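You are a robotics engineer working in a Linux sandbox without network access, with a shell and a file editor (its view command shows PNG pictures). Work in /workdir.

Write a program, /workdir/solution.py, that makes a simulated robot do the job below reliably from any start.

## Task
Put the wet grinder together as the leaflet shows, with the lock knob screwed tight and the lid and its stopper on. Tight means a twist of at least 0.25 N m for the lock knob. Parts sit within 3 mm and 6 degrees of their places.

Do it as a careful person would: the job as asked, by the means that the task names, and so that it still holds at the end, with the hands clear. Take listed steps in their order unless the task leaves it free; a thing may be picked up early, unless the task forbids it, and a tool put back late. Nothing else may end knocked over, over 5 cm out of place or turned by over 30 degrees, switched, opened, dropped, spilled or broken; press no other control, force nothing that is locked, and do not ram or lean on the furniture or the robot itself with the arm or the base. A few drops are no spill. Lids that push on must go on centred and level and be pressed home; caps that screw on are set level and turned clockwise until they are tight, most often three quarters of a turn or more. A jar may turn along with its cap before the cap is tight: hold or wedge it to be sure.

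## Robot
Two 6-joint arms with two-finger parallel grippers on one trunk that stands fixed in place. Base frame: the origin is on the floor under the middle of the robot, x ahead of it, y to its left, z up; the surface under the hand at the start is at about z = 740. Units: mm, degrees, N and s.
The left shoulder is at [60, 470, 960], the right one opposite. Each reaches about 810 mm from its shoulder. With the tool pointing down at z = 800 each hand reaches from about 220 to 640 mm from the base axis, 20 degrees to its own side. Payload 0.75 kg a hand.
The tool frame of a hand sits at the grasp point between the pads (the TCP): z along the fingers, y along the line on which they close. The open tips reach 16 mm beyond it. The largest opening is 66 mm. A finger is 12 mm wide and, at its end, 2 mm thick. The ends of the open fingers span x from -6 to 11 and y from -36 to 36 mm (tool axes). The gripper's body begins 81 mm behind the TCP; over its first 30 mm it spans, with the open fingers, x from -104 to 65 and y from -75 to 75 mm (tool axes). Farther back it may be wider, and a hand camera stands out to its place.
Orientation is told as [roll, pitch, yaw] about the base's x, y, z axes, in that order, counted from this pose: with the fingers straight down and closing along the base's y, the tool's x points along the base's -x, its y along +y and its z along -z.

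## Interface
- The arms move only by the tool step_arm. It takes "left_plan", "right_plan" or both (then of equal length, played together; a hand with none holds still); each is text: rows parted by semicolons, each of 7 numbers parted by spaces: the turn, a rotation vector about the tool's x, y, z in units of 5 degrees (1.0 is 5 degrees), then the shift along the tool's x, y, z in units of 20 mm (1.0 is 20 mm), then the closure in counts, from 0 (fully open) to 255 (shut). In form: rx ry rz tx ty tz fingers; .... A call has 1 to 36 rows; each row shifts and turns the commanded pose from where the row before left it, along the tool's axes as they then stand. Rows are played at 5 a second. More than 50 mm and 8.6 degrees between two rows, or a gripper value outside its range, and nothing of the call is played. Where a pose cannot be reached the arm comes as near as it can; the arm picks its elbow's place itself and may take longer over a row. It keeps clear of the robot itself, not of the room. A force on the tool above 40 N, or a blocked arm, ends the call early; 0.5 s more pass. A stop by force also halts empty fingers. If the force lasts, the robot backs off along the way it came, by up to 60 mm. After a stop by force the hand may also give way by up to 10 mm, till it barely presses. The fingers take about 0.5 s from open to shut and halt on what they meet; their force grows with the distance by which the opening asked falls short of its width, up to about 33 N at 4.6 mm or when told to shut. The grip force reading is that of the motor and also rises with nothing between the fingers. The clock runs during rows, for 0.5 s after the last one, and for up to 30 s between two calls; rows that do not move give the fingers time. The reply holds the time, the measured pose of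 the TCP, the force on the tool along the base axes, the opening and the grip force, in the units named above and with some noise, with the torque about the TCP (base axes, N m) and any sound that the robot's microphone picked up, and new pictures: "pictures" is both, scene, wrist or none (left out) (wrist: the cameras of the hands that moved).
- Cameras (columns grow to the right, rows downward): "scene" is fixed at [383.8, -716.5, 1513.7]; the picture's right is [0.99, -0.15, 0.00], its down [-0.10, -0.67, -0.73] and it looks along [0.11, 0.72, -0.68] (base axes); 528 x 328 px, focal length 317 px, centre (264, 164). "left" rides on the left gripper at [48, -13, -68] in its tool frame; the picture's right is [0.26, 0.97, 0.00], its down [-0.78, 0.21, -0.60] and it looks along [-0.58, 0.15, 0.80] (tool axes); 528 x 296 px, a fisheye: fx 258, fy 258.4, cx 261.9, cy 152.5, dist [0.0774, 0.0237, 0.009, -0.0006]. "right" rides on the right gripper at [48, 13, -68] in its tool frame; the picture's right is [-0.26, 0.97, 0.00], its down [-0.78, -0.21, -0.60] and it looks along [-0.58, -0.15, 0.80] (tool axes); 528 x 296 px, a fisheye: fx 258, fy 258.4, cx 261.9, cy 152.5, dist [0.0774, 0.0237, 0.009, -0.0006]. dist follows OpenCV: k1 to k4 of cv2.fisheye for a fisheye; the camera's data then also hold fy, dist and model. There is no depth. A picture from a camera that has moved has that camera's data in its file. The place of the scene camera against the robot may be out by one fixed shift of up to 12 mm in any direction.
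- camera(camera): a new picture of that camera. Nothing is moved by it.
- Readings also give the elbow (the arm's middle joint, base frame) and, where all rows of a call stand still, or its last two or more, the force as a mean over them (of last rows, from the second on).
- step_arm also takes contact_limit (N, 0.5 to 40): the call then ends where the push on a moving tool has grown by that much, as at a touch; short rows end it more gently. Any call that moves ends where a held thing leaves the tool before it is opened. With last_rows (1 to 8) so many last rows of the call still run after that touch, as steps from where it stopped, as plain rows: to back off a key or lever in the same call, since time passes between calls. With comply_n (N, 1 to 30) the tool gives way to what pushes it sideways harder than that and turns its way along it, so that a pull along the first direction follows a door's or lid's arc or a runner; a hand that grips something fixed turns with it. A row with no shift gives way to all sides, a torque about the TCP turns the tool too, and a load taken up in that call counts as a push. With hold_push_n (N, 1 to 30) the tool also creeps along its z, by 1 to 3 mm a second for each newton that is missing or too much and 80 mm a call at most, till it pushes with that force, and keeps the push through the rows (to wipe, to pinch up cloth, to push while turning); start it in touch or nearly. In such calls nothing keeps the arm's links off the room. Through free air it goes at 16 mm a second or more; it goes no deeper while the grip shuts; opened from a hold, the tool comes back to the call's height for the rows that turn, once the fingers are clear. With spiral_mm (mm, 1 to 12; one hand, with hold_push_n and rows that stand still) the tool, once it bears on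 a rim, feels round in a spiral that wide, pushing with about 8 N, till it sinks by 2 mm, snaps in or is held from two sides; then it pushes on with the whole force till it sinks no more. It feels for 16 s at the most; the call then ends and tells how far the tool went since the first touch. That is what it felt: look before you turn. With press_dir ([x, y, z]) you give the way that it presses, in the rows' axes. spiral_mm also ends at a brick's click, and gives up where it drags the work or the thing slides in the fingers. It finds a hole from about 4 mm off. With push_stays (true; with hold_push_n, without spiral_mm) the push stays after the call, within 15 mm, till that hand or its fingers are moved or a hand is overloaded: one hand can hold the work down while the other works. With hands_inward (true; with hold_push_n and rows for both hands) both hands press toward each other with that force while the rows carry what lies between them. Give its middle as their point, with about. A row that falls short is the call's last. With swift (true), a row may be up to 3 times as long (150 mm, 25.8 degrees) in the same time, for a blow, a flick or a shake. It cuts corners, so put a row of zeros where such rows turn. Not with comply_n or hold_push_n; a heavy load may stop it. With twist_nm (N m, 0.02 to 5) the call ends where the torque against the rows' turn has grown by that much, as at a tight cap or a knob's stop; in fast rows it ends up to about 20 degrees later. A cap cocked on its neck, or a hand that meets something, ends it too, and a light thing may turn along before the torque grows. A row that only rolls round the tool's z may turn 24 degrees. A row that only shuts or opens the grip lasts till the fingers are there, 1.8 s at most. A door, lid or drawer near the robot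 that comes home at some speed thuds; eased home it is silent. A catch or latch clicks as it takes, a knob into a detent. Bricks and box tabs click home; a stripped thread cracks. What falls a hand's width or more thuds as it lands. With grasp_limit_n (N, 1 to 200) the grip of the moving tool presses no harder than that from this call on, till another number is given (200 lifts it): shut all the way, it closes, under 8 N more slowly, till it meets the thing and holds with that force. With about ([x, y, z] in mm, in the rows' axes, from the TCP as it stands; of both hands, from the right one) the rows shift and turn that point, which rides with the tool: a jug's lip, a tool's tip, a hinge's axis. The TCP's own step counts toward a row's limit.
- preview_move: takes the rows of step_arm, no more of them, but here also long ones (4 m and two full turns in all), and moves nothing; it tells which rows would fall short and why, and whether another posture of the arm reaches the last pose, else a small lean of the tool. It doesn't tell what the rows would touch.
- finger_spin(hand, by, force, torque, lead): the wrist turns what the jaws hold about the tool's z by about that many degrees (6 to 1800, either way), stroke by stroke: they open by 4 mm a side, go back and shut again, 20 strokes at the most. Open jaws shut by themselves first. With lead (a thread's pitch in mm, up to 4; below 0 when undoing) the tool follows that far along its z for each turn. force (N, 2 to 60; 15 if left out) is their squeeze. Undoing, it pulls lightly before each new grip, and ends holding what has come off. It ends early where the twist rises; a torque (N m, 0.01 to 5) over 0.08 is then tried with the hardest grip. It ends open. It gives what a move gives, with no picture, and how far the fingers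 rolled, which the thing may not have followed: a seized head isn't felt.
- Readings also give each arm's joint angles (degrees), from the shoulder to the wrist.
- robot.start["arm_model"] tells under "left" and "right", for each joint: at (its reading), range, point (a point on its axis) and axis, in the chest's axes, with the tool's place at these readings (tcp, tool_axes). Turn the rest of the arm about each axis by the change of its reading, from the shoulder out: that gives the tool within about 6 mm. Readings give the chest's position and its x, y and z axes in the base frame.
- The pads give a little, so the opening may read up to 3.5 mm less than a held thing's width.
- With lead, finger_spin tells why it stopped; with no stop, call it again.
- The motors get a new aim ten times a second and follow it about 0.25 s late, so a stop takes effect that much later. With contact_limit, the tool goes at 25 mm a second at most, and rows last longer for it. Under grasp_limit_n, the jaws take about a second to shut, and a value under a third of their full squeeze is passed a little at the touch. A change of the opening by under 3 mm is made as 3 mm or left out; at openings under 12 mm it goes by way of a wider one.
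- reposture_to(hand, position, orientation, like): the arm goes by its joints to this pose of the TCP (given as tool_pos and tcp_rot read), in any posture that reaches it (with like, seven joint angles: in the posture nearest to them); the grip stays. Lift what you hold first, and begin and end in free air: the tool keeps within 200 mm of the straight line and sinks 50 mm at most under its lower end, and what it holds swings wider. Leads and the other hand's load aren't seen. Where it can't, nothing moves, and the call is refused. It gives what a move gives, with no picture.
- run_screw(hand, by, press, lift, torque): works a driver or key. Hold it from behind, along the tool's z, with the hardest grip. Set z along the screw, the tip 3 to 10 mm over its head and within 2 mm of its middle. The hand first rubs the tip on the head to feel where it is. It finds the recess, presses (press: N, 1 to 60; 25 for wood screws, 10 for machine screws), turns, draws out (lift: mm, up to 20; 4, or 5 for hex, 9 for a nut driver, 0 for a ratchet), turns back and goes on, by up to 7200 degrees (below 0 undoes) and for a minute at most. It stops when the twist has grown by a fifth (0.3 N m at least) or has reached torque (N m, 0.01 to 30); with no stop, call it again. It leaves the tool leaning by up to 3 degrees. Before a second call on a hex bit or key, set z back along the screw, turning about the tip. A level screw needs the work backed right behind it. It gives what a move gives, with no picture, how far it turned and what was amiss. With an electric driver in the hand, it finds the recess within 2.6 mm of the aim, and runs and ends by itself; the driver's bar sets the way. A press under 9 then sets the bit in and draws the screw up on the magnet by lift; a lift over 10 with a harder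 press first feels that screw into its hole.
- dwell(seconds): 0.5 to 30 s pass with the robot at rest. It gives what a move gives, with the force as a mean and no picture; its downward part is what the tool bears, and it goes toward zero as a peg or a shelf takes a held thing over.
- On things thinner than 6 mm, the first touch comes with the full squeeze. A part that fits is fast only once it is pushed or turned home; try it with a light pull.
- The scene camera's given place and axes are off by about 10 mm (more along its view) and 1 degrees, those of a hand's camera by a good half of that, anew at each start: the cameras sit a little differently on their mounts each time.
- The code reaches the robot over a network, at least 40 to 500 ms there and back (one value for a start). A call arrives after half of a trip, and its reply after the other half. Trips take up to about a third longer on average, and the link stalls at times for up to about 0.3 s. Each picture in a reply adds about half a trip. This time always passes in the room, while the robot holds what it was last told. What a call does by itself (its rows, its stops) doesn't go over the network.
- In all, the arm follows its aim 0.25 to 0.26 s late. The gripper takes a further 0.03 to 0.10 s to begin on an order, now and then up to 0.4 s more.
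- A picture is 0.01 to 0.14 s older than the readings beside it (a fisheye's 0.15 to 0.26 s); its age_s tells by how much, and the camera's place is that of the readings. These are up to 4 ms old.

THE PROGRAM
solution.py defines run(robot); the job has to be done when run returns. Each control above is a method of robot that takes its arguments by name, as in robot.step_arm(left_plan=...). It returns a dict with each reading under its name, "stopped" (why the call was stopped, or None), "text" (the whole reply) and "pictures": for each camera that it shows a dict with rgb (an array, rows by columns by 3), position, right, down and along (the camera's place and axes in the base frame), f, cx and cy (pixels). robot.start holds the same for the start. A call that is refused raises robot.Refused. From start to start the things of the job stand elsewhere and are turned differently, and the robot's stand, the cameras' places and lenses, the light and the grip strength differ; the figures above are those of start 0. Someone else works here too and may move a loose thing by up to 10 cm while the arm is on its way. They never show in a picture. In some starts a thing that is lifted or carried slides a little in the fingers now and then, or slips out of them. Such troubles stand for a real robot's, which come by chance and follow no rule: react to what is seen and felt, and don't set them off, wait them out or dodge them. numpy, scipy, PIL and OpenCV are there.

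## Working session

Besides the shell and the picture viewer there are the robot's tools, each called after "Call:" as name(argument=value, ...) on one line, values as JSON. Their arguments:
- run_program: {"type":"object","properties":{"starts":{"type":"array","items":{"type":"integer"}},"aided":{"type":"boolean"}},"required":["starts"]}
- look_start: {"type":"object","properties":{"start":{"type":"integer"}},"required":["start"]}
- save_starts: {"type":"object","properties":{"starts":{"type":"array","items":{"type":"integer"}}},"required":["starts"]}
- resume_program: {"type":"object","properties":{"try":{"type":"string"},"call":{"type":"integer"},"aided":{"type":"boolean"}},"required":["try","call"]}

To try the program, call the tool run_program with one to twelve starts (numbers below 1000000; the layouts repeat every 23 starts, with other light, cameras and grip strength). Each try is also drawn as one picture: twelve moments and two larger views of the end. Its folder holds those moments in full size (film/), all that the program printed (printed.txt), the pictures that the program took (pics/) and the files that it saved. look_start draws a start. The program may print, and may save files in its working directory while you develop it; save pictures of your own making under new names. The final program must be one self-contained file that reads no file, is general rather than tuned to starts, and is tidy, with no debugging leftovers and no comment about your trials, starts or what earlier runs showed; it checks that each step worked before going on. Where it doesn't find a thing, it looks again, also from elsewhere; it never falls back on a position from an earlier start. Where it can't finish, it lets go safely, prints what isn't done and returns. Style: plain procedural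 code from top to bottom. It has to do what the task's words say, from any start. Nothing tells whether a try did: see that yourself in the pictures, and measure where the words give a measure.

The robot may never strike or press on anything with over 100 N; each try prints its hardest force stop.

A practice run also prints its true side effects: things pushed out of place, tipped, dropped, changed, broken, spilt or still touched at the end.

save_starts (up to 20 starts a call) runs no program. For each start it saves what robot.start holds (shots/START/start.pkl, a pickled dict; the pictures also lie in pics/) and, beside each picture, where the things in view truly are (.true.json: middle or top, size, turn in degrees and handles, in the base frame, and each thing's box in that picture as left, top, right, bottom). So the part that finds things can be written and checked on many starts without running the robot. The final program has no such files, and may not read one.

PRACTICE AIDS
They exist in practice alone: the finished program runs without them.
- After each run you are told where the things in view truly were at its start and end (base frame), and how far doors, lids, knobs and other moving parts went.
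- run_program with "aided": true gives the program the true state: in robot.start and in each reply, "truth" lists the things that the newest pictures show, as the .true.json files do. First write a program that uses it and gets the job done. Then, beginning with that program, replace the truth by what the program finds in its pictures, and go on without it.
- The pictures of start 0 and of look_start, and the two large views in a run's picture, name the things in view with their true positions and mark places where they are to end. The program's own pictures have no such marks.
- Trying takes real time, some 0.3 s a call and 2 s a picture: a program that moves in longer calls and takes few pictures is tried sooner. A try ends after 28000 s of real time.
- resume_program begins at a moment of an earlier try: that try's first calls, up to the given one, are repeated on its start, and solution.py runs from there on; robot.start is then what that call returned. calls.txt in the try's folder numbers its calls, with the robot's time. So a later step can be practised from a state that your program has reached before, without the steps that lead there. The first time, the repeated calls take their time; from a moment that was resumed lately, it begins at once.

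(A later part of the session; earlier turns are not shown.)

```bash
cd /workdir; cat src/25_shapes.py src/30_camera.py src/35_calibration.py
```

```text
# ---------------------------------------------------------------- shapes

CELL = 0.5


def distance_map(polygon):
    """Signed distances to a polygon on a grid around it."""
    low = polygon.min(0) - 30
    size = ((polygon.max(0) + 30 - low) / CELL).astype(int)
    mask = np.zeros(size[::-1], np.uint8)
    cv2.fillPoly(mask, [((polygon - low) / CELL * 16).round().astype(np.int32)], 1, shift=4)
    outer, inner = (cv2.distanceTransform(m, cv2.DIST_L2, cv2.DIST_MASK_PRECISE) for m in (1 - mask, mask))
    return low, (CELL * (outer - np.maximum(inner - 1, 0))).astype(np.float16)


def look_up(chart, x, y):
    low, image = chart
    u, v = (x - low[0]) / CELL + 0.5, (y - low[1]) / CELL + 0.5
    i, j = u.clip(0, image.shape[1] - 1), v.clip(0, image.shape[0] - 1)
    return image[j.astype(int), i.astype(int)] + 0.8 * CELL * np.hypot(u - i, v - j)


def circle(radii, count=48):
    turns = np.arange(count) * 2 * np.pi / count
    return np.c_[np.cos(turns), np.sin(turns)] * np.reshape(radii, (-1, 1))


def rectangle(x0, x1, y0, y1):
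    return np.array([(x0, y0), (x1, y0), (x1, y1), (x0, y1)], float)


def sweep(colour, outline, profile, hollow=False):
    """A body along z: an outline (None for a turned body) widened by each (offset, z) of a profile."""
    profile = np.array(profile, float)
    ring = circle(0.3) if outline is None else np.array(outline, float)
    sides = unit(np.roll(ring, -1, 0) - ring) @ [[0, -1], [1, 0]]
    mitre = (sides + np.roll(sides, 1, 0)) / (1 + (sides * np.roll(sides, 1, 0)).sum(1))[:, None]
    offsets = profile[:, 0] - 0.3 if outline is None else profile[:, 0]
    corners = np.array([np.c_[ring + max(offset, -0.2 if offset < -90 else offset) * mitre, np.full(len(ring), z)]
                        for offset, z in zip(offsets, profile[:, 1])])
    slopes = unit(np.roll(profile, -1, 0) - profile) @ [[0, -1], [1, 0]]
    faces = np.array([np.c_[outward * sides, np.full(len(ring), upward)] for outward, upward in slopes])
    real = (profile[:, 0] > -90)
    edges = np.r_[np.concatenate([corners, np.roll(corners, -1, 1), faces, np.roll(faces, 1, 0)], -1)[real],
                  np.concatenate([corners, np.roll(corners, -1, 0), faces, np.roll(faces, 1, 1)], -1)[real & np.roll(real, -1)]]
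    edges = edges.reshape(-1, 4, 3)
    if hollow:
        edges[:, 2:] *= np.where(np.abs(edges[:, 2:, 2:]) > 0.5, 1, -1)
    return SimpleNamespace(colour=colour, edges=edges, hollow=hollow, planes=None, profile=distance_map(profile),
                           outline=None if outline is None else distance_map(ring))


def turned(colour, *profile):
    """A turned body from its (radius, z) corners, going outward, up and back."""
    ends = [] if profile[0][0] != 0 else [(-99, profile[-1][1]), (-99, profile[0][1])]
    return sweep(colour, None, [p for p in profile if p[0] != 0] + ends)


def prism(colour, outline, z0, z1, hollow=False):
    return sweep(colour, outline, [(0, z0), (0, z1), (-99, z1), (-99, z0)], hollow)


def block_corners(sections):
    return np.array([[(x, y, z) for x, y in rectangle(x0, x1, y0, y1)] for z, x0, x1, y0, y1 in sections])


def block(sections, spacing, pose=np.eye(4)):
    """A convex body from its cross-sections (z, x0, x1, y0, y1)."""
    rings = apply(pose, block_corners(sections))
    planes = np.unique(ConvexHull(rings.reshape(-1, 3)).equations.round(5), axis=0)
    lines = [line for a, b in zip(rings, rings[1:]) for line in zip(a, b)]
    for a, b in zip(rings, rings[1:]):
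        for ring in np.linspace(a, b, int(abs(a[0, 2] - b[0, 2]) / spacing) + 2):
            lines += zip(ring, np.roll(ring, -1, 0))
    edges = []
    for a, b in lines:
        heights = planes[:, :3] @ (a + b) / 2 + planes[:, 3]
        touching = planes[heights > heights.max() - 0.01, :3]
        edges.append((a, b, touching[0], touching[-1]))
    return SimpleNamespace(colour="any", edges=edges, hollow=False, planes=planes)


def local_distance(shape, points):
    x, y, z = apply(shape.laid, points).T
    result = np.full(len(x), 999.0)
    for body in shape.bodies:
        if body.planes is not None:
            away = (points @ body.planes[:, :3].T + body.planes[:, 3]).max(1)
        else:
            away = look_up(body.profile, np.hypot(x, y) if body.outline is None else look_up(body.outline, x, y), z)
        result = np.maximum(result, -away) if body.hollow else np.minimum(result, away)
    return result


def make_shape(bodies, spacing, laid=np.eye(4)):
    """Joins bodies and lists points along their edges, each with its tangent and its two faces' normals."""
    rows, colours = [], []
    for body in bodies:
        for a, b, n, m in body.edges:
            count = int(norm(b - a) / spacing) + 1
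            rows += [(a + (b - a) * (k + 0.5) / count, (b - a) / count, n, m) for k in range(count)]
            colours += [body.colour] * count
    rows = np.array(rows) @ laid[:3, :3]
    rows[:, 0] += inv(laid)[:3, 3]
    shape = SimpleNamespace(bodies=bodies, laid=laid)
    points, _, n, m = rows.transpose(1, 0, 2)
    before, after = (local_distance(shape, points + 0.9 * side * (n - m)) for side in (-1, 1))
    seam = (np.minimum(before, after) < -0.3) & (np.maximum(before, after) > 0.3) & ((n * m).sum(1) < 0.1)
    shown = (local_distance(shape, points + 1.2 * unit(n + m)) > 0.1) & ~seam
    shape.points, shape.steps, shape.normals = rows[shown, 0], rows[shown, 1], rows[shown, 2:]
    shape.colours = np.array(colours)[shown]
    shape.sharp = (shape.normals[:, 0] * shape.normals[:, 1]).sum(1) < 0.75
    shape.middle = (shape.points.min(0) + shape.points.max(0)) / 2
    shape.radius = norm(shape.points - shape.middle).max()
    farthest_first = shape.points[np.argsort(-norm(shape.points - shape.middle))]
    shape.skin = farthest_first[np.unique((farthest_first / (1.8 * spacing)).round(), axis=0, return_index=True)[1]]
    return shape


FINGER = ((16, -2, 8.5, 0, 1.5), (-45, -19, 24, 0, 24), (-75, -28, 24, 0, 28))
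FINGER_OUTLINE = ((16, -1.7, 8.4, 0, 0.1), (-36, -11.8, 20.7, -0.3, 17.8))
PALM = (((-75, -30, 8, -77, 77), (-97, -30, 8, -77, 77)), ((-97, -40, 25, -40, 40), (-215, -40, 40, -40, 40)),
        ((-95, -120, -30, -30, 30), (-137, -120, -30, -30, 30)), ((-66, 30, 65, -32, 32), (-100, 8, 65, -32, 32)))


def make_shapes():
    """The robot's hand and the grinder's parts. A part's origin is under its middle; a roller's is its stone's middle."""
    turns = np.arange(48) * np.pi / 24
    squircle = circle(100 / (np.abs(np.cos(turns)) ** 5 + np.abs(np.sin(turns)) ** 5) ** 0.2)
    channel = np.array([(16.3, -16.3), (16.3, -14.2), (31.5, -14.2), (31.5, -8.2), (27.5, -8.2), (27.5, -12.1), (16.3, -12.1),
                        (16.3, 12.1), (27.5, 12.1), (27.5, 8.2), (31.5, 8.2), (31.5, 14.2), (16.3, 14.2)])
    quarters = [rz(-90 * k)[:2, :2] for k in range(4)]
    cross = np.array([(14.2, -14.2), (31.5, -14.2), (31.5, 14.2)])
    holder = [prism("cream", np.concatenate([side @ turn for turn in quarters]), *zs) for side, zs in ((cross, (0, 9.5)), (channel, (9.5, 62)))]
    holder += [prism("cream", rectangle(27.5, 31.5, *ys) @ turn, 9.5, 58.7) for turn in quarters for ys in ((-12, -6), (6, 12))]
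    holder += [prism("any", rectangle(-6.8, 6.8, -4.5, 4.5), 45, 62.01, hollow=True), prism("any", rectangle(-14, 14, -14, 14), -0.01, 45, hollow=True)]
    blade = [(7.6, 22), (16, 22), (16, 0), (72, 0), (78, 6), (78, 68), (72, 74), (7.6, 74)]
    racks = [prism("any", rectangle(x - 2, x + 2, y - 16, y + 16), 8, 12) for x in (-92, -51) for y in (9, 114)]
    racks += [prism("any", rectangle(x - 8, x + 8, -137, -93), 8, 21) for x in (-100, -40)]
    shapes = {
        "finger": make_shape([block(FINGER, 6)], 4),
        "jaws": make_shape([block(FINGER_OUTLINE, 99, pose) for pose in finger_poses(np.eye(4), FULL_OPENING)], 1),
        "palm": make_shape([block(sections, 16) for sections in PALM], 10),
        "forearm": make_shape([block(((-30, -45, 45, -45, 45), (FOREARM + 20, -40, 40, -40, 40)), 40)], 25),
        "board": make_shape([prism("mat", rectangle(-135, 135, -165, 165), 0, 8)], 12),
        "racks": make_shape(racks, 12),
        "mat": make_shape([prism("mat", rectangle(-233, 233, -125, 125), 0, 8)], 12),
        "leaflet": make_shape([block(((0, 0, 300, -210, 210), (260, 149, 151, -210, 210)), 300)], 15),
        "base": make_shape([sweep("red", squircle, [(21, 8), (23.3, 13), (21.5, 108), (12, 126.5), (2, 130.5), (-99, 130.5), (-99, 8)]),
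                            prism("clear", 1.14 * squircle, 0, 9), turned("any", (0, 130), (78, 130), (78, 138), (0, 138))], 8),
        "post": make_shape([turned("any", (0, 138), (7.4, 138), (7.4, 212.5), (3.8, 213), (3.8, 269), (0, 269)),
                            prism("any", rectangle(-6.25, 6.25, -4, 4), 211, 228.3)], 2),
        "drum": make_shape([turned("any", (8.5, 0), (104, 0), (104, 90), (107, 94), (106, 95.5), (102.5, 95.5), (102, 17.3), (94, 17.4),
                                   (13, 17.3), (13, 74.5), (8.5, 74.5))], 6),
        "holder": make_shape(holder, 3),
        "roller": make_shape([turned("stone", (0, -25), (31, -25), (33.7, -22), (33.7, 22), (31, 25), (0, 25)),
                              turned("any", (0, 24), (5, 24), (5, 34.5), (8.6, 34.5), (8.6, 41.3), (0, 41.3)),
                              turned("cream", (0, -26.5), (11, -26.5), (11, -24), (0, -24))], 3, ry(-90)),
        "wiper": make_shape([prism("teal", blade, -2.5, 2.5), prism("teal", rectangle(0, 7.6, 22, 74), -8.7, 8.7)], 3, rx(-90)),
        "plate": make_shape([turned("cream", (4.3, 0), (30.8, 0), (30.8, 4), (14, 5.5), (14, 16), (4.3, 16))], 3),
        "ring": make_shape([turned("orange", (4.3, 0), (11.9, 0), (11.9, 12), (4.3, 12))], 2),
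        "knob": make_shape([prism("black", circle(18.5 + 1.05 * np.cos(6 * turns) + 0.15 * np.cos(12 * turns)), 9.5, 22.3),
                            turned("black", (4, 0), (10, 0), (10, 11), (4, 11)), turned("black", (0, 21), (17, 21), (17, 24), (0, 24))], 2),
        "lid": make_shape([turned("red", (99.5, 7.5), (107.5, 7.5), (107.5, 10.7), (99.5, 10.7)),
                           turned("clear", (0, 0), (99, 0), (99, 50), (90, 60), (23, 70), (0, 70)),
                           turned("red", (19.5, 69.5), (24.2, 69.5), (24.2, 88), (19.5, 88))], 6),
        "stopper": make_shape([turned("red", (0, 0), (18, 0), (19, 11), (24, 11), (24, 13.5), (9, 15), (9, 29), (0, 29))], 3),
    }
    shapes["jaws"].sharp[:] = shapes["knob"].sharp[:] = False
    return shapes


def kind_of(name):
    return name.split()[0]


def shape_of(name):
    return state.shapes[kind_of(name)]


MIRROR = np.diag([1.0, -1.0, 1.0, 1.0])


def finger_poses(tool, opening):
    return [tool @ side @ shift(y=opening / 2) for side in (np.eye(4), MIRROR)]


def arm_things(hand, q, opening):
    """The forearm, the palm and the two fingers as (shape, pose)."""
    arm = state.arms[hand]
    fore, tool = (arm.stand @ link for link in links(hand, q + arm.errors[:6])[1:])
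    tool = tool @ arm.jaws
    return ([(state.shapes["forearm"], fore), (state.shapes["palm"], tool)]
            + [(state.shapes["finger"], pose) for pose in finger_poses(tool, opening)])


def distance(things, points, reach=30.0):
    """Distance from each point to the nearest of the (shape, pose) things; beyond reach it is only a bound."""
    result = np.full(len(points), reach)
    for shape, pose in things:
        near = np.flatnonzero(norm(points - apply(pose, shape.middle)) < shape.radius + reach)
        if len(near):
            result[near] = np.minimum(result[near], local_distance(shape, apply(inv(pose), points[near])))
    return result


# ---------------------------------------------------------------- cameras

def make_view(hand, picture):
    """A hand camera's picture with the joint angles at which it was taken."""
    q = state.arms[hand].q
    view = SimpleNamespace(hand=hand, q=q, pose=true_camera(hand, q), rgb=picture["rgb"],
                           focal=np.array([picture["f"], picture["fy"]]), dist=np.array(picture["dist"]),
                           centre=np.array([picture["cx"], picture["cy"]]),
                           hands={h: (arm.q, arm.opening) for h, arm in state.arms.items()},
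                           held={h: (name, grasp.copy()) for h, (name, grasp) in state.held.items()})
    view.clear = np.pad(~finger_mask(view, 3)[1:-1, 1:-1], 1).astype(np.float32)
    return view


def project(view, points):
    """Pixels of points given in the base frame."""
    p = (np.asarray(points, float) - view.pose[:3, 3]) @ view.pose[:3, :3]
    r = norm(p[..., :2]) + 1e-9
    t = np.arctan2(r, p[..., 2])
    bent = t * np.polyval(np.r_[view.dist[::-1], 1.0], np.minimum(t * t, 2.0))
    return p[..., :2] * (bent / r)[..., None] * view.focal + view.centre


def camera_rays(view, pixels):
    """Unit rays in the camera's own frame."""
    p = (np.asarray(pixels, float) - view.centre) / view.focal
    r = norm(p) + 1e-9
    t = np.linspace(0, 1.4, 300)
    t = np.interp(r, t * np.polyval(np.r_[view.dist[::-1], 1.0], t * t), t)
    return np.concatenate([p * (np.sin(t) / r)[..., None], np.cos(t)[..., None]], -1)


def rays(view, pixels):
    return camera_rays(view, pixels) @ view.pose[:3, :3].T


def in_picture(view, pixels, border=2.0):
    height, width = view.rgb.shape[:2]
    return ((pixels >= border) & (pixels <= np.array([width, height]) - 1 - border)).all(-1)


def sample(image, pixels):
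    """Interpolated picture values at any array of pixels."""
    flat = np.asarray(pixels, np.float32).reshape(-1, 2)
    padded = np.zeros((len(flat) // 1024 * 1024 + 1024, 2), np.float32)
    padded[:len(flat)] = flat
    values = cv2.remap(image, padded.reshape(-1, 1024, 2), None, cv2.INTER_LINEAR, borderMode=cv2.BORDER_REPLICATE)
    return values.reshape((-1,) + image.shape[2:])[:len(flat)].reshape(np.shape(pixels)[:-1] + image.shape[2:])


def finger_mask(view, margin):
    """True where the camera's own fingers may cover the picture."""
    mask = np.zeros(view.rgb.shape[:2], np.uint8)
    tool = view.pose @ inv(lens(view.hand))
    for pose in finger_poses(tool, view.hands[view.hand][1]):
        corners = apply(pose, block_corners(FINGER))
        cuts = [np.linspace(a, b, 10) for a, b in zip(corners, corners[1:])]
        cuts = project(view, np.concatenate(cuts))
        for a, b in zip(cuts, cuts[1:]):
            cv2.fillConvexPoly(mask, cv2.convexHull(np.r_[a, b].round().astype(np.int32)), 1)
    return cv2.dilate(mask, cv2.getStructuringElement(cv2.MORPH_ELLIPSE, (2 * margin + 1,) * 2)) > 0


# ---------------------------------------------------------------- self-calibration

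ERROR_SIZES = np.array([1.5, 1.5, 1.5, 2, 2, 3, 4, 4, 4, 1, 1, 0.4, 1.5, 1.5, 1.5, 0.4, 0.7, 0.05])


def features(view):
    gray = cv2.cvtColor(view.rgb, cv2.COLOR_RGB2GRAY)
    sift = cv2.SIFT_create(1200, contrastThreshold=0.012, enable_precise_upscale=True)
    keys, words = sift.detectAndCompute(gray, (~finger_mask(view, 12)).astype(np.uint8))
    if len(keys) < 2:
        return np.zeros((0, 3)), np.zeros((0, 128), np.float32)
    return camera_rays(view, np.array([k.pt for k in keys])), np.sqrt(words / (words.sum(1, keepdims=True) + 1e-6))


def closest(origin_a, ray_a, origin_b, ray_b):
    """How far along two rays they pass each other."""
    base, dot = origin_b - origin_a, (ray_a * ray_b).sum(-1)
    a, b = (base * ray_a).sum(-1), (base * ray_b).sum(-1)
    return (a - dot * b) / (1 - dot ** 2 + 1e-9), (dot * a - b) / (1 - dot ** 2 + 1e-9)


def match_views(views, found, gate):
    """Pairs of rays to one point that agree with the camera poses within gate (radians)."""
    pairs = []
    for i, a in enumerate(views):
        for j, b in enumerate(views[:i]):
            (own_a, words_a), (own_b, words_b) = found[i], found[j]
            if min(len(own_a), len(own_b)) < 8 or angle(a.pose[:3, 2], b.pose[:3, 2]) > 100:
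                continue
            ray_a, ray_b = own_a @ a.pose[:3, :3].T, own_b @ b.pose[:3, :3].T
            planes = unit(np.cross(b.pose[:3, 3] - a.pose[:3, 3], ray_a))
            likeness = (words_a @ words_b.T) * (np.abs(planes.astype(np.float32) @ ray_b.T.astype(np.float32)) < gate)
            rows, best = np.arange(len(own_a)), likeness.argmax(1)
            first, mutual = likeness[rows, best], likeness.argmax(0)[best] == rows
            likeness[rows, best] = 0
            far_a, far_b = closest(a.pose[:3, 3], ray_a, b.pose[:3, 3], ray_b[best])
            good = mutual & (first > 0.88) & (1 - first < 0.55 * (1 - likeness.max(1)))
            good &= (np.minimum(far_a, far_b) > 60) & (np.maximum(far_a, far_b) < 1500)
            if good.sum() >= 6:
                pairs += [np.r_[i, j, own_a[k], own_b[best[k]], 0] for k in rows[good][:120]]
    return np.array(pairs).reshape(-1, 9)


def is_wood(rgb):
    r, g, b = np.moveaxis(np.asarray(rgb, np.float32) + 1, -1, 0)
    return (r > 1.12 * g) & (r < 2.0 * g) & (g > 1.12 * b) & (g > 40)


def match_table(views):
    """Pairs of rays to one spot of the table's grain, found by laying the pictures flat on the table."""
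    x, y = np.meshgrid(np.arange(200.0, 950), np.arange(-750.0, 750), indexing="ij")
    plane = np.stack([x, y, np.full_like(x, TABLE)], -1)
    flats = []
    for view in views:
        coarse = project(view, plane[::10, ::10]).astype(np.float32)
        grid = np.stack(np.meshgrid(np.arange(x.shape[1]), np.arange(x.shape[0])), -1).astype(np.float32) / 10
        pixels = cv2.remap(coarse, grid, None, cv2.INTER_LINEAR, borderValue=(-99, -99))
        smooth = cv2.GaussianBlur(view.rgb, (0, 0), 1)
        wood = cv2.erode((is_wood(smooth) & ~finger_mask(view, 6)).astype(np.uint8), np.ones((5, 5), np.uint8))
        usable = cv2.remap(wood, pixels, None, cv2.INTER_NEAREST)
        usable &= cv2.resize((norm(plane[::10, ::10] - view.pose[:3, 3]) < 1.7 * (view.pose[2, 3] - TABLE)).astype(np.uint8), x.shape[::-1])
        gray = np.log(cv2.remap(view.rgb[..., 1].astype(np.float32), pixels, None, cv2.INTER_CUBIC).clip(0) + 5)
        grain = cv2.GaussianBlur(gray, (0, 0), 1.5) - cv2.GaussianBlur(gray, (0, 0), 5)
        flats.append((grain.astype(np.float16), cv2.erode(usable, np.ones((45, 45), np.uint8))[::25, ::25] > 0))
    pairs = []
    for i, a in enumerate(views):
        for j, b in enumerate(views[:i]):
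            for u, v in 25 * np.argwhere(flats[i][1] & flats[j][1]):
                if min(u, v) < 26 or u > x.shape[0] - 27 or v > x.shape[1] - 27:
                    continue
                score = cv2.matchTemplate(flats[j][0][u - 26:u + 27, v - 26:v + 27].astype(np.float32),
                                          flats[i][0][u - 20:u + 21, v - 20:v + 21].astype(np.float32), cv2.TM_CCOEFF_NORMED)
                m, n = np.unravel_index(score.argmax(), score.shape)
                if score[m, n] < 0.8 or min(m, n) == 0 or max(m, n) == 12:
                    continue
                s = score[m - 1:m + 2, n - 1:n + 2]
                curve = np.array([[s[0, 1] + s[2, 1] - 2 * s[1, 1], (s[2, 2] + s[0, 0] - s[0, 2] - s[2, 0]) / 4],
                                  [0, s[1, 0] + s[1, 2] - 2 * s[1, 1]]])
                curve[1, 0] = curve[0, 1]
                if np.linalg.eigvalsh(curve).max() > -0.002:
                    continue
                step = np.array([m - 6, n - 6]) - np.linalg.solve(curve, [s[2, 1] - s[0, 1], s[1, 2] - s[1, 0]]) / 2
                pairs.append(np.r_[i, j, unit(apply(inv(a.pose), plane[u, v])), unit(apply(inv(b.pose), plane[u, v] + np.r_[step, 0])), 1])
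    return np.array(pairs).reshape(-1, 9)


def pair_misses(poses, pairs):
    """In pixels: how far paired rays miss each other, and for the table's grain how far they meet off the table."""
    a, b = poses[pairs[:, 0].astype(int)], poses[pairs[:, 1].astype(int)]
    ray_a, ray_b = np.einsum("nij,nj->ni", a[:, :3, :3], pairs[:, 2:5]), np.einsum("nij,nj->ni", b[:, :3, :3], pairs[:, 5:8])
    base = unit(b[:, :3, 3] - a[:, :3, 3])
    cross_a, cross_b = np.cross(base, ray_a), np.cross(base, ray_b)
    apart = 260 * (cross_a * ray_b).sum(1) / np.hypot(norm(cross_a), norm(cross_b))
    wood = pairs[:, 8] > 0
    spots = [p[wood, :2, 3] + r[wood, :2] * ((TABLE - p[wood, 2, 3]) / r[wood, 2])[:, None] for p, r in ((a, ray_a), (b, ray_b))]
    return np.r_[apart[~wood], ((spots[0] - spots[1]) * [0.25, 0.5]).ravel()]


def adjust(views, pairs, scales):
    """Fits both arms' errors to the pairs; returns the share of pairs that then agree."""
    errors = np.concatenate([state.arms[hand].errors for hand in HANDS])
    prior = np.tile(0.5 / ERROR_SIZES, 2) ** 2

    def misses(values):
        return pair_misses(np.array([true_camera(v.hand, v.q, values.reshape(2, -1)[HANDS.index(v.hand)]) for v in views]), pairs)

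    for k, scale in enumerate(scales):
        miss = misses(errors)
        if k % 3 == 0:
            slopes = np.array([(misses(errors + step) - miss) / 0.01 for step in np.eye(36) * 0.01]).T
        weighted = slopes.T / (1 + (miss / scale) ** 2) ** 2 / max(1.0, scale) ** 2
        errors -= np.linalg.solve(weighted @ slopes + np.diag(prior), weighted @ miss + prior * errors)
    for hand, values in zip(HANDS, errors.reshape(2, -1)):
        state.arms[hand].errors, state.arms[hand].stand = values, mounting(hand, values)
    for view in views:
        view.pose = true_camera(view.hand, view.q)
    return float((np.abs(miss) < 1).mean())


def calibrate(views):
    found = [features(view) for view in views]
    adjust(views, match_views(views, found, 0.15), np.geomspace(25, 1.5, 12))
    pairs = match_views(views, found, 0.015)
    adjust(views, pairs, np.geomspace(3, 1, 6))
    return adjust(views, np.r_[pairs, match_table(views)], np.geomspace(3, 0.8, 9))


def find_jaws(views):
    """Measures where the open fingers truly are; they are what stays the same in all of a camera's pictures."""
    for hand in HANDS:
        own = [view for view in views if view.hand == hand]
        blank = SimpleNamespace(**vars(own[0]))
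        blank.rgb = np.percentile([view.rgb for view in own], 70, axis=0).astype(np.uint8)
        jaws, share = fit("jaws", np.eye(4), [blank], (1.5, 1.5, 1, 0.2, 0.2, 0.6), hand, pivot=(0, 0, 0))
        if share > 0.45:
            state.arms[hand].jaws = state.arms[hand].jaws @ jaws
```

```bash
cd /workdir; cat src/40_fitting.py src/45_finding.py
```

```text
# ---------------------------------------------------------------- colours

def hues(hand, rgb):
    """Red and blue against green as logarithms, without the camera's cast, and the brightness."""
    rgb = np.asarray(rgb, np.float32) + 6
    tint = state.arms[hand].tint
    return np.log(rgb[..., 0] / rgb[..., 1]) - tint[0], np.log(rgb[..., 2] / rgb[..., 1]) - tint[1], rgb.max(-1) - 6


def balance_colours(views):
    """Takes each camera's cast from the commonest hue of the table's wood, and how bright it sees the room."""
    spots = np.stack(np.meshgrid(np.arange(280, 780, 8), np.arange(-700, 700, 8), TABLE), -1).reshape(-1, 3)
    for hand in HANDS:
        seen = [(view, project(view, spots)) for view in views if view.hand == hand]
        rgb = np.concatenate([sample(view.rgb, pixels[sample(view.clear, pixels) > 0.9]) for view, pixels in seen])
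        off = np.transpose(hues(hand, rgb[is_wood(rgb) & (rgb[:, 0] < 240)])[:2]) - (0.33, -0.47)
        cast = np.zeros(2)
        for width in np.geomspace(0.15, 0.06, 12):
            cast = np.average(off, 0, np.exp(-0.5 * (norm(off - cast) / width) ** 2) + 1e-12)
        state.arms[hand].tint = state.arms[hand].tint + cast
        state.arms[hand].exposure = max(1.0, np.median(rgb[is_wood(rgb), 1]) / 130)


def between(value, low, high, soft):
    return np.clip(np.minimum(value - low, high - value) / soft + 0.5, 0, 1)


def likeness(colour, hand, rgb):
    """From 0 to 1: how well pixels suit a named colour."""
    red, blue, light = hues(hand, rgb)
    if colour == "red":
        return between(red + 1.2 * np.minimum(blue, 0), 0.32, 9, 0.2) * between(blue, -0.3, 0.7, 0.15)
    if colour in ("orange", "deep orange"):
        glare = 0.6 * between(light, 250, 999, 6) * between(blue, -9, -0.33, 0.1)
        deep = between(red - 0.5 * blue, 0.78, 9, 0.15) * between(blue, -9, -0.4, 0.2) * between(light, 90, 999, 30)
        return np.maximum(glare, deep) if colour == "orange" else deep
    if colour == "teal":
        return between(red, -9, -0.2, 0.2) * between(blue, -0.45, 0.12, 0.1)
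    if colour == "mat":
        return between(blue - red, 0.22, 9, 0.12) * between(blue, 0.08, 9, 0.06)
    if colour == "wood":
        return between(red, 0.1, 0.62, 0.06) * between(blue, -0.9, -0.17, 0.08) * between(light, 45, 250, 10)
    plain = between(red, -0.1, 0.19, 0.08) * between(blue, -0.33, 0.08, 0.08)
    if colour == "cream":
        return plain * between(light, 110, 999, 50)
    if colour == "black":
        light = light / state.arms[hand].exposure
        gloss = np.clip(95 - light, 0, 40) / 80
        return between(light, -99, 120, 60) * between(red, -0.35, 0.3 + gloss, 0.15) * between(blue, -0.45 - gloss, 0.3, 0.15)
    return plain


# ---------------------------------------------------------------- fitting shapes to pictures

def surroundings(view, without=()):
    """What may hide things in a picture: the parts, the fingers and the other arm."""
    poses = dict(state.poses)
    poses.update({name: true_tool(hand, view.hands[hand][0]) @ grasp for hand, (name, grasp) in view.held.items()})
    things = [(shape_of(name), pose) for name, pose in poses.items() if name not in without]
    for hand, (q, opening) in view.hands.items():
        if hand != view.hand or "jaws" not in without:
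            things += arm_things(hand, q, opening)[2 if hand == view.hand else 0:]
    return things


def unhidden(things, points, eye):
    """Which points have a free line of sight to the eye."""
    way, length = unit(eye - points), norm(eye - points)
    gone, free, active = np.full(len(points), 1.5), np.ones(len(points), bool), np.arange(len(points))
    middle, spread = points.mean(0), norm(points - points.mean(0)).max()
    line = np.linspace(middle, eye, 12)
    things = [(s, pose) for s, pose in things if norm(line - apply(pose, s.middle)).min() < s.radius + spread + 20]
    while len(active):
        away = distance(things, points[active] + way[active] * gone[active, None], 60.0)
        free[active[away < -0.3]] = False
        gone[active] += np.maximum(away, 0.8 + 0.04 * gone[active])
        active = active[free[active] & (gone[active] < length[active] - 10)]
    return free


def visible_edges(shape, pose, view, things):
    """Points on the outlines and creases that a picture shows, with the way outward from each in the picture."""
    eye = view.pose[:3, 3]
    facing = (shape.normals * (apply(inv(pose), eye) - shape.points)[:, None]).sum(-1) > 0
    outline = facing[:, 0] != facing[:, 1]
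    index = np.flatnonzero((outline | (facing[:, 0] & shape.sharp)) & (shape.colours != "clear"))
    index = index[in_picture(view, project(view, apply(pose, shape.points[index])), 4)]
    if len(index):
        index = index[unhidden(things + [(shape, pose)], apply(pose, shape.points[index] + 0.3 * shape.normals[index].sum(1)), eye)]
    points = apply(pose, shape.points[index])
    pixels = project(view, points)
    along = (project(view, points + 0.1 * shape.steps[index] @ pose[:3, :3].T) - pixels) * 10
    across = unit(along) @ [[0, -1], [1, 0]]
    bulge = project(view, points + 0.1 * shape.normals[index].sum(1) @ pose[:3, :3].T) - pixels
    across *= np.where((bulge * across).sum(1) < 0, -1, 1)[:, None]
    return SimpleNamespace(points=points, pixels=pixels, across=across, outline=outline[index], colours=shape.colours[index],
                           weights=np.minimum(norm(along), 5) / 5 * np.where(outline[index], 1, 0.6))


def edge_peaks(view, edges, offsets):
    """How strongly the picture shows an edge of the right colour at each offset across each point."""
    along = edges.across @ [[0, -1], [1, 0]]
    places = edges.pixels[:, None] + edges.across[:, None] * offsets[:, None]
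    image = view.rgb.astype(np.float32)
    rgb = np.mean([sample(image, places + k * along[:, None]) for k in (-2, -1, 0, 1, 2)], 0)
    change = np.roll(rgb, -2, 1) - np.roll(rgb, 2, 1)
    grey = change.mean(-1)
    slope = np.hypot(grey * np.where(edges.colours == "stone", 0.12, 1)[:, None], 1.2 * norm(change - grey[..., None]))
    peaks = (slope > np.roll(slope, 1, 1)) & (slope >= np.roll(slope, -1, 1)) & in_picture(view, places)
    peaks[:, :4] = peaks[:, -4:] = False
    rival = cv2.dilate(slope.astype(np.float32), np.ones((1, 11), np.uint8))
    strength = peaks * slope ** 2 / (slope ** 2 + 100) * slope / (rival + 1e-6)
    for colour in set(edges.colours) - {"any"}:
        rows = edges.colours == colour
        suits = likeness(colour, view.hand, rgb[rows])
        inner, outer = np.roll(suits, 4, 1), np.roll(suits, -4, 1)
        strength[rows] *= 0.1 + 0.9 * np.where(edges.outline[rows, None], inner * (1 - 0.5 * outer), np.minimum(inner, outer))
    return strength.astype(np.float32)


def spread_peaks(peaks, width):
    """Gives each peak a bell of this width in samples."""
    reach = int(2.5 * width) + 1
    padded = np.pad(peaks, ((0, 0), (reach, reach)))
    return np.max([padded[:, reach + k:reach + k + peaks.shape[1]] * np.float32(np.exp(-0.5 * (k / width) ** 2))
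                   for k in range(-reach, reach + 1)], 0)


def nudge(pose, centre, change):
    """Shifts a pose and turns it about a point, both along the outer axes."""
    return frame(centre) @ twist(change) @ frame(-centre) @ pose


def fit(name, pose, views, spread, carrier=None, rounds=3, pivot=None):
    """Fits a part's pose to pictures, starting within about spread (3 shifts, 3 turns) of it.

    With a carrier, the pose is taken in that hand's tool frame. Returns the pose and the share of its edges found.
    """
    shape, spread = shape_of(name), np.array(spread, float) + 1e-6
    frames = [true_tool(carrier, view.hands[carrier][0]) if carrier else np.eye(4) for view in views]
    things = [surroundings(view, [name]) for view in views]
    random, total, share = np.random.default_rng(0), np.zeros(6), 0.0
    for stage in range(rounds):
        search = spread * (1, 0.35, 0.1, 0.1)[stage]
        centre = apply(pose, shape.middle if pivot is None else pivot)
        slopes, found = [], []
        for view, outer, others in zip(views, frames, things):
            edges = visible_edges(shape, outer @ pose, view, others)
            if len(edges.points) > 3:
                moved = [apply(outer @ nudge(np.eye(4), centre, step) @ inv(outer), edges.points) for step in np.eye(6) * 0.01]
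                slopes.append(((project(view, np.array(moved)) - edges.pixels) * edges.across).sum(-1).T * 100)
                found.append((view, edges))
        if not found:
            return pose, 0.0
        slopes, weights = np.concatenate(slopes), np.concatenate([edges.weights for _, edges in found])
        reach = int(np.clip(2.2 * np.percentile(norm(slopes * search), 80) + 5, 6, 45))
        offsets = np.arange(-reach, reach + 0.1, 0.5)
        peaks = np.concatenate([edge_peaks(view, edges, offsets) for view, edges in found])
        rows, change = np.arange(len(peaks)), np.zeros(6)
        few = rows[::len(rows) // 500 + 1]
        for scale, count in ((1, 1500), (0.4, 400), (0.15, 300))[min(stage, 2):]:
            bells = spread_peaks(peaks[few], max(2.0, 0.7 * scale * np.median(norm(slopes * spread))))
            tries = change + np.r_[np.zeros((1, 6)), random.normal(size=(count, 6))] * spread * scale
            columns = (2 * (tries @ slopes[few].T + reach) + 0.5).clip(0, len(offsets) - 1).astype(int)
            score = bells[np.arange(len(few)), columns] @ weights[few] / weights[few].sum()
            change = tries[np.argmax(score - 0.004 * (((total + tries) / spread) ** 2).sum(1))]
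        for width in (1.5, 1.2, 1.0, 0.8, 0.8, 0.8):
            pull = peaks * np.exp(-0.5 * ((offsets - (slopes @ change)[:, None]) / width) ** 2)
            target = pull @ offsets / (pull.sum(1) + 1e-9)
            weighted = slopes.T * weights * pull.max(1) * 0.3
            change = np.linalg.solve(weighted @ slopes + np.diag(spread ** -2), weighted @ target - total / spread ** 2)
        pose, total = nudge(pose, centre, change), total + change
        share = float(pull.max(1) @ weights / (weights.sum() + 3))
    return pose, share


# ---------------------------------------------------------------- finding things

STEP = 4.0
GRID = np.stack(np.meshgrid(np.arange(120, 900, STEP), np.arange(-620, 760, STEP), indexing="ij"), -1)
SIGNS = {  # colour, height at which it is sought, turns to try, how far off a guess may be, share of a clear find
    "board": ("mat", 6, range(-30, 31, 5), 6, 0.1), "mat": ("mat", 6, range(-15, 16, 3), 8, 0.1),
    "leaflet": ("cream", 12, range(-20, 21, 4), 12, 0.35), "base": ("red", 126, range(0, 90, 15), 10, 0.37),
    "drum": ("stone", 23, [0], 10, 0.45), "lid": ("red", 87, [0], 5, 0.33),
    "roller": ("stone", 40, range(0, 360, 30), 6, 0.37), "wiper": ("teal", 55, range(0, 360, 10), 6, 0.42),
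    "holder": ("cream", 45, range(0, 90, 22), 6, 0.42), "plate": ("cream", 10, [0], 4, 0.48),
    "stopper": ("red", 19, [0], 4, 0.45), "knob": ("black", 19, range(0, 60, 20), 4, 0.45),
    "ring": ("orange", 11, [0], 4, 0.45),
}
LYING = {  # how parts may lie that have fallen over
    "roller": [ry(-90), ry(54)], "holder": [ry(90), ry(90) @ rz(45)], "ring": [ry(90)], "stopper": [ry(134), rx(180)],
    "knob": [ry(44) @ rz(30), ry(90) @ rz(30), rx(180)], "plate": [rx(180)],
    "wiper": [rx(side * tilt) for tilt in (88, 65, 42) for side in (1, -1)] + [ry(-90)],
}
LOOK_ALIKE = {  # turns that hardly change a part's looks
    "roller": [rz(180)], "holder": [rz(90), shift(z=62) @ rx(180), shift(z=62) @ rx(180) @ rz(90)],
    "wiper": [shift(39, 0, 39 if tilt % 180 else 37) @ rz(turn) @ ry(tilt) @ shift(-39, 0, -37)
              for turn, tilt in product((0, 180), (0, 180, 270)) if turn or tilt],
    "knob": [shift(z=24) @ rx(180)], "plate": [shift(z=16) @ rx(180)],
}


def toppled(pose):
    return angle(pose[:3, 2], UP) > 25


def support(points):
    """Height of the table or of the mat under each point."""
    height = np.full(len(points), TABLE)
    for name in ("board", "mat"):
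        if name in state.poses:
            local = apply(inv(state.poses[name]), points)[:, :2]
            height[(np.abs(local) < shape_of(name).points[:, :2].max(0)).all(1)] = MAT
    return height


def set_down(name, pose):
    """The pose shifted up or down till the part rests on the table or a mat."""
    skin = apply(pose, shape_of(name).skin)
    return shift(z=(support(skin) - skin[:, 2]).max()) @ pose


def votes(colour, height, views):
    """For each spot of the grid at this height: the share of the pictures that show the colour rather than the table."""
    points = np.dstack([GRID, np.full(GRID.shape[:2], TABLE + height)]).astype(np.float32)
    yes, seen = np.zeros(GRID.shape[:2], np.float32), np.zeros(GRID.shape[:2], np.float32)
    for view in views:
        smooth, pixels = cv2.GaussianBlur(view.rgb, (0, 0), 0.8), project(view, points)
        suits = likeness(colour, view.hand, smooth)
        if colour == "stone":
            grain = np.abs(np.log((view.rgb[..., 1] + 20.0) / (cv2.GaussianBlur(view.rgb[..., 1], (0, 0), 2) + 20.0)))
            suits = suits * between(cv2.medianBlur(grain.astype(np.float32), 5), 0.035, 9, 0.03)
        against = sum(likeness(other, view.hand, smooth) for other in ("wood", "mat") if other != colour)
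        against *= 0.1 if colour == "deep orange" else 0.5
        weight = sample(view.clear, pixels) * np.minimum(1, 300 / norm(points - view.pose[:3, 3])) ** 2
        yes += weight * sample((suits - against).astype(np.float32), pixels)
        seen += weight
    return yes / (seen + 0.3)


def guesses(name, views, lying, count, again):
    """Likely poses: where the colour's votes match the part's cross-section."""
    colour, height, turns = SIGNS[kind_of(name)][:3]
    shape = shape_of(name)
    lying = shift(z=-apply(lying, shape.skin)[:, 2].min()) @ lying
    top = apply(lying, shape.skin)[:, 2].max()
    if toppled(lying):
        height, turns = 4 + top / 2, range(0, 360, 20)
    elif again and name == "ring":
        colour, height = "deep orange", 7  # in bright light only its side stands out from the wood
    tally = votes(colour, height, views)
    others = standing((name, "board", "racks", "mat"))
    spots = np.c_[GRID.reshape(-1, 2), np.full(GRID.size // 2, TABLE + height)]
    tally[(distance(others, spots).reshape(tally.shape) < 2) & (tally > 0)] = 0
    tally[GRID[..., 0] < state.table_edge] = -0.3
    if colour == "mat":
        tally[(GRID[..., 1] > 100) != (name == "mat")] = -0.3
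    elif "leaflet" in state.poses:
        tally[apply(inv(state.poses["leaflet"]), spots)[:, 0].reshape(tally.shape) > -10] *= 0.3
    half = int((shape.radius + norm(shape.middle[:2]) + 20) / STEP)
    offsets = (np.stack(np.mgrid[-half:half + 1, -half:half + 1], -1) * STEP).reshape(-1, 2)
    scores = []
    for turn in turns:
        away = np.min([local_distance(shape, apply(inv(rz(turn) @ lying), np.c_[offsets, np.full(len(offsets), z)]))
                       for z in (height - 8, height - 4, height)], 0).reshape(2 * half + 1, -1)
        platter = (norm(offsets).reshape(away.shape) < 78) & (name == "base")
        inside, halo = (away < 2) & ~platter, (away > 8) & (away < 20) | platter
        scores.append(cv2.filter2D(tally, -1, inside / inside.sum() - 0.8 * halo / halo.sum(), borderType=cv2.BORDER_REPLICATE))
    scores, places = np.array(scores), []
    while len(places) < count and scores.max() > 0.08:
        gap = norm(GRID - GRID.reshape(-1, 2)[scores.max(0).argmax()])
        nearby = np.where(gap < 1.6 * norm(shape.middle[:2]) + 12, scores, -1)
        places.append([])
        while len(places[-1]) < 4 and nearby.max() > 0.5 * scores.max():
            k, i, j = np.unravel_index(nearby.argmax(), nearby.shape)
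            places[-1].append(shift(*GRID[i, j], TABLE) @ rz(turns[k]) @ lying)
            nearby[np.abs(wrap(np.array(turns) - turns[k])) < 18] = -1
        scores[:, gap < 0.8 * shape.radius] = 0
    return places


def best_views(name, pose, views, count):
    """The nearest pictures that show a good part of a thing."""
    points = apply(pose, shape_of(name).skin[::9])
    worth = [sample(view.clear, project(view, points)).mean() / (norm(points - view.pose[:3, 3]).mean() + 50) for view in views]
    return [views[k] for k in np.argsort(worth)[::-1][:count] if worth[k] > 0]


def restings(name, pose):
    """The ways a part may rest at a place: level, or leaning on a mat's edge."""
    if name in ("board", "mat", "leaflet", "base"):
        return [pose]
    skin = apply(pose, shape_of(name).skin)
    raised = support(skin) > TABLE
    if raised.all() or not raised.any() or kind_of(name) in ("drum", "lid", "wiper"):
        return [set_down(name, pose)]
    uphill = rz(heading(skin[raised].mean(0) - skin[~raised].mean(0)))
    steepest = min(45, 1000 / shape_of(name).radius)
    return [set_down(name, nudge(pose, skin.mean(0), np.r_[0, 0, 0, -tilt * uphill[:3, 1]])) for tilt in np.linspace(0, steepest, 4)]


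def looseness(name, pose, reach):
    """How far a fit may go from a guess at a resting part."""
    radius = shape_of(name).radius
    if toppled(pose):
        return (reach, reach, 0.7 * reach) + (min(2 * reach, 600 / radius),) * 3
    edge = np.ptp(support(apply(pose, shape_of(name).skin))) > 0 and name not in ("board", "mat", "base")
    edge = edge or angle(pose[:3, 2], UP) > 5
    tilt = min(1.5 * reach, 300 / radius) if edge else 0.4
    spin = 0 if len(SIGNS[kind_of(name)][2]) == 1 else min(2 * reach, 500 / radius)
    return reach, reach, 2 if edge else 0.7, tilt, tilt, spin


def best_of(name, results):
    """The fit that found most edges. One that lays the part over counts for less unless the part has fallen,
    and for little if it sinks the part into the table."""
    def weighed(pose, share):
        skin = apply(pose, shape_of(name).skin)
        sunk = skin[:, 2].min() < support(skin).min() - 4.5
        return pose, share * (1 if angle(pose[:3, 2], UP) < 42 else 0.4 if sunk else 1 if name in state.fallen else 0.75)

    return max((weighed(*result) for result in results), key=lambda result: result[1])


def search(name, views):
    """The pose of a thing on the table that suits the pictures best, with the share of its edges found."""
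    reach, clear = SIGNS[kind_of(name)][3:]
    best = (np.eye(4), 0.0)
    for widening, lying in product((1, 2), [np.eye(4)] + LYING.get(kind_of(name), [])):
        for place in guesses(name, views, lying, 2 if toppled(lying) else 3, widening > 1) if best[1] < clear else []:
            if best[1] < clear:
                near = best_views(name, place[0], views, 5)
                pose, share = best_of(name, [fit(name, pose, near, looseness(name, pose, widening * reach), rounds=2)
                                             for guess in place for pose in restings(name, guess)])
                if share > 0.6 * best[1]:
                    best = max(best, refine(name, pose, best_views(name, pose, views, 9), reach / 2), key=lambda result: result[1])
    return best


def refine(name, pose, views, reach):
    """Fits a resting part again, also turned in the ways that look nearly the same."""
    pose, share = best_of(name, [fit(name, pose, views, looseness(name, pose, reach))])
    if name == "holder" and share < SIGNS[name][4]:
        pose = best_of(name, [fit(name, pose @ rz(turn), views[:5], looseness(name, pose, 5)) for turn in (0, 22, 45, 68)])[0]
    if kind_of(name) not in LOOK_ALIKE:
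        return pose, share
    twins = [pose] + [pose @ turn for turn in LOOK_ALIKE[kind_of(name)] if name in state.lost or not toppled(turn)]
    return best_of(name, [fit(name, twin, views, looseness(name, pose, 1.5), rounds=2) for twin in twins])


def table_edge(views):
    """How far ahead the table begins: where the wood's share rises most."""
    wood = np.mean(votes("wood", 0, views)[:50] > 0.2, 1)
    return GRID[np.argmax(wood[4:] - wood[:-4]) + 2, 0, 0]
```

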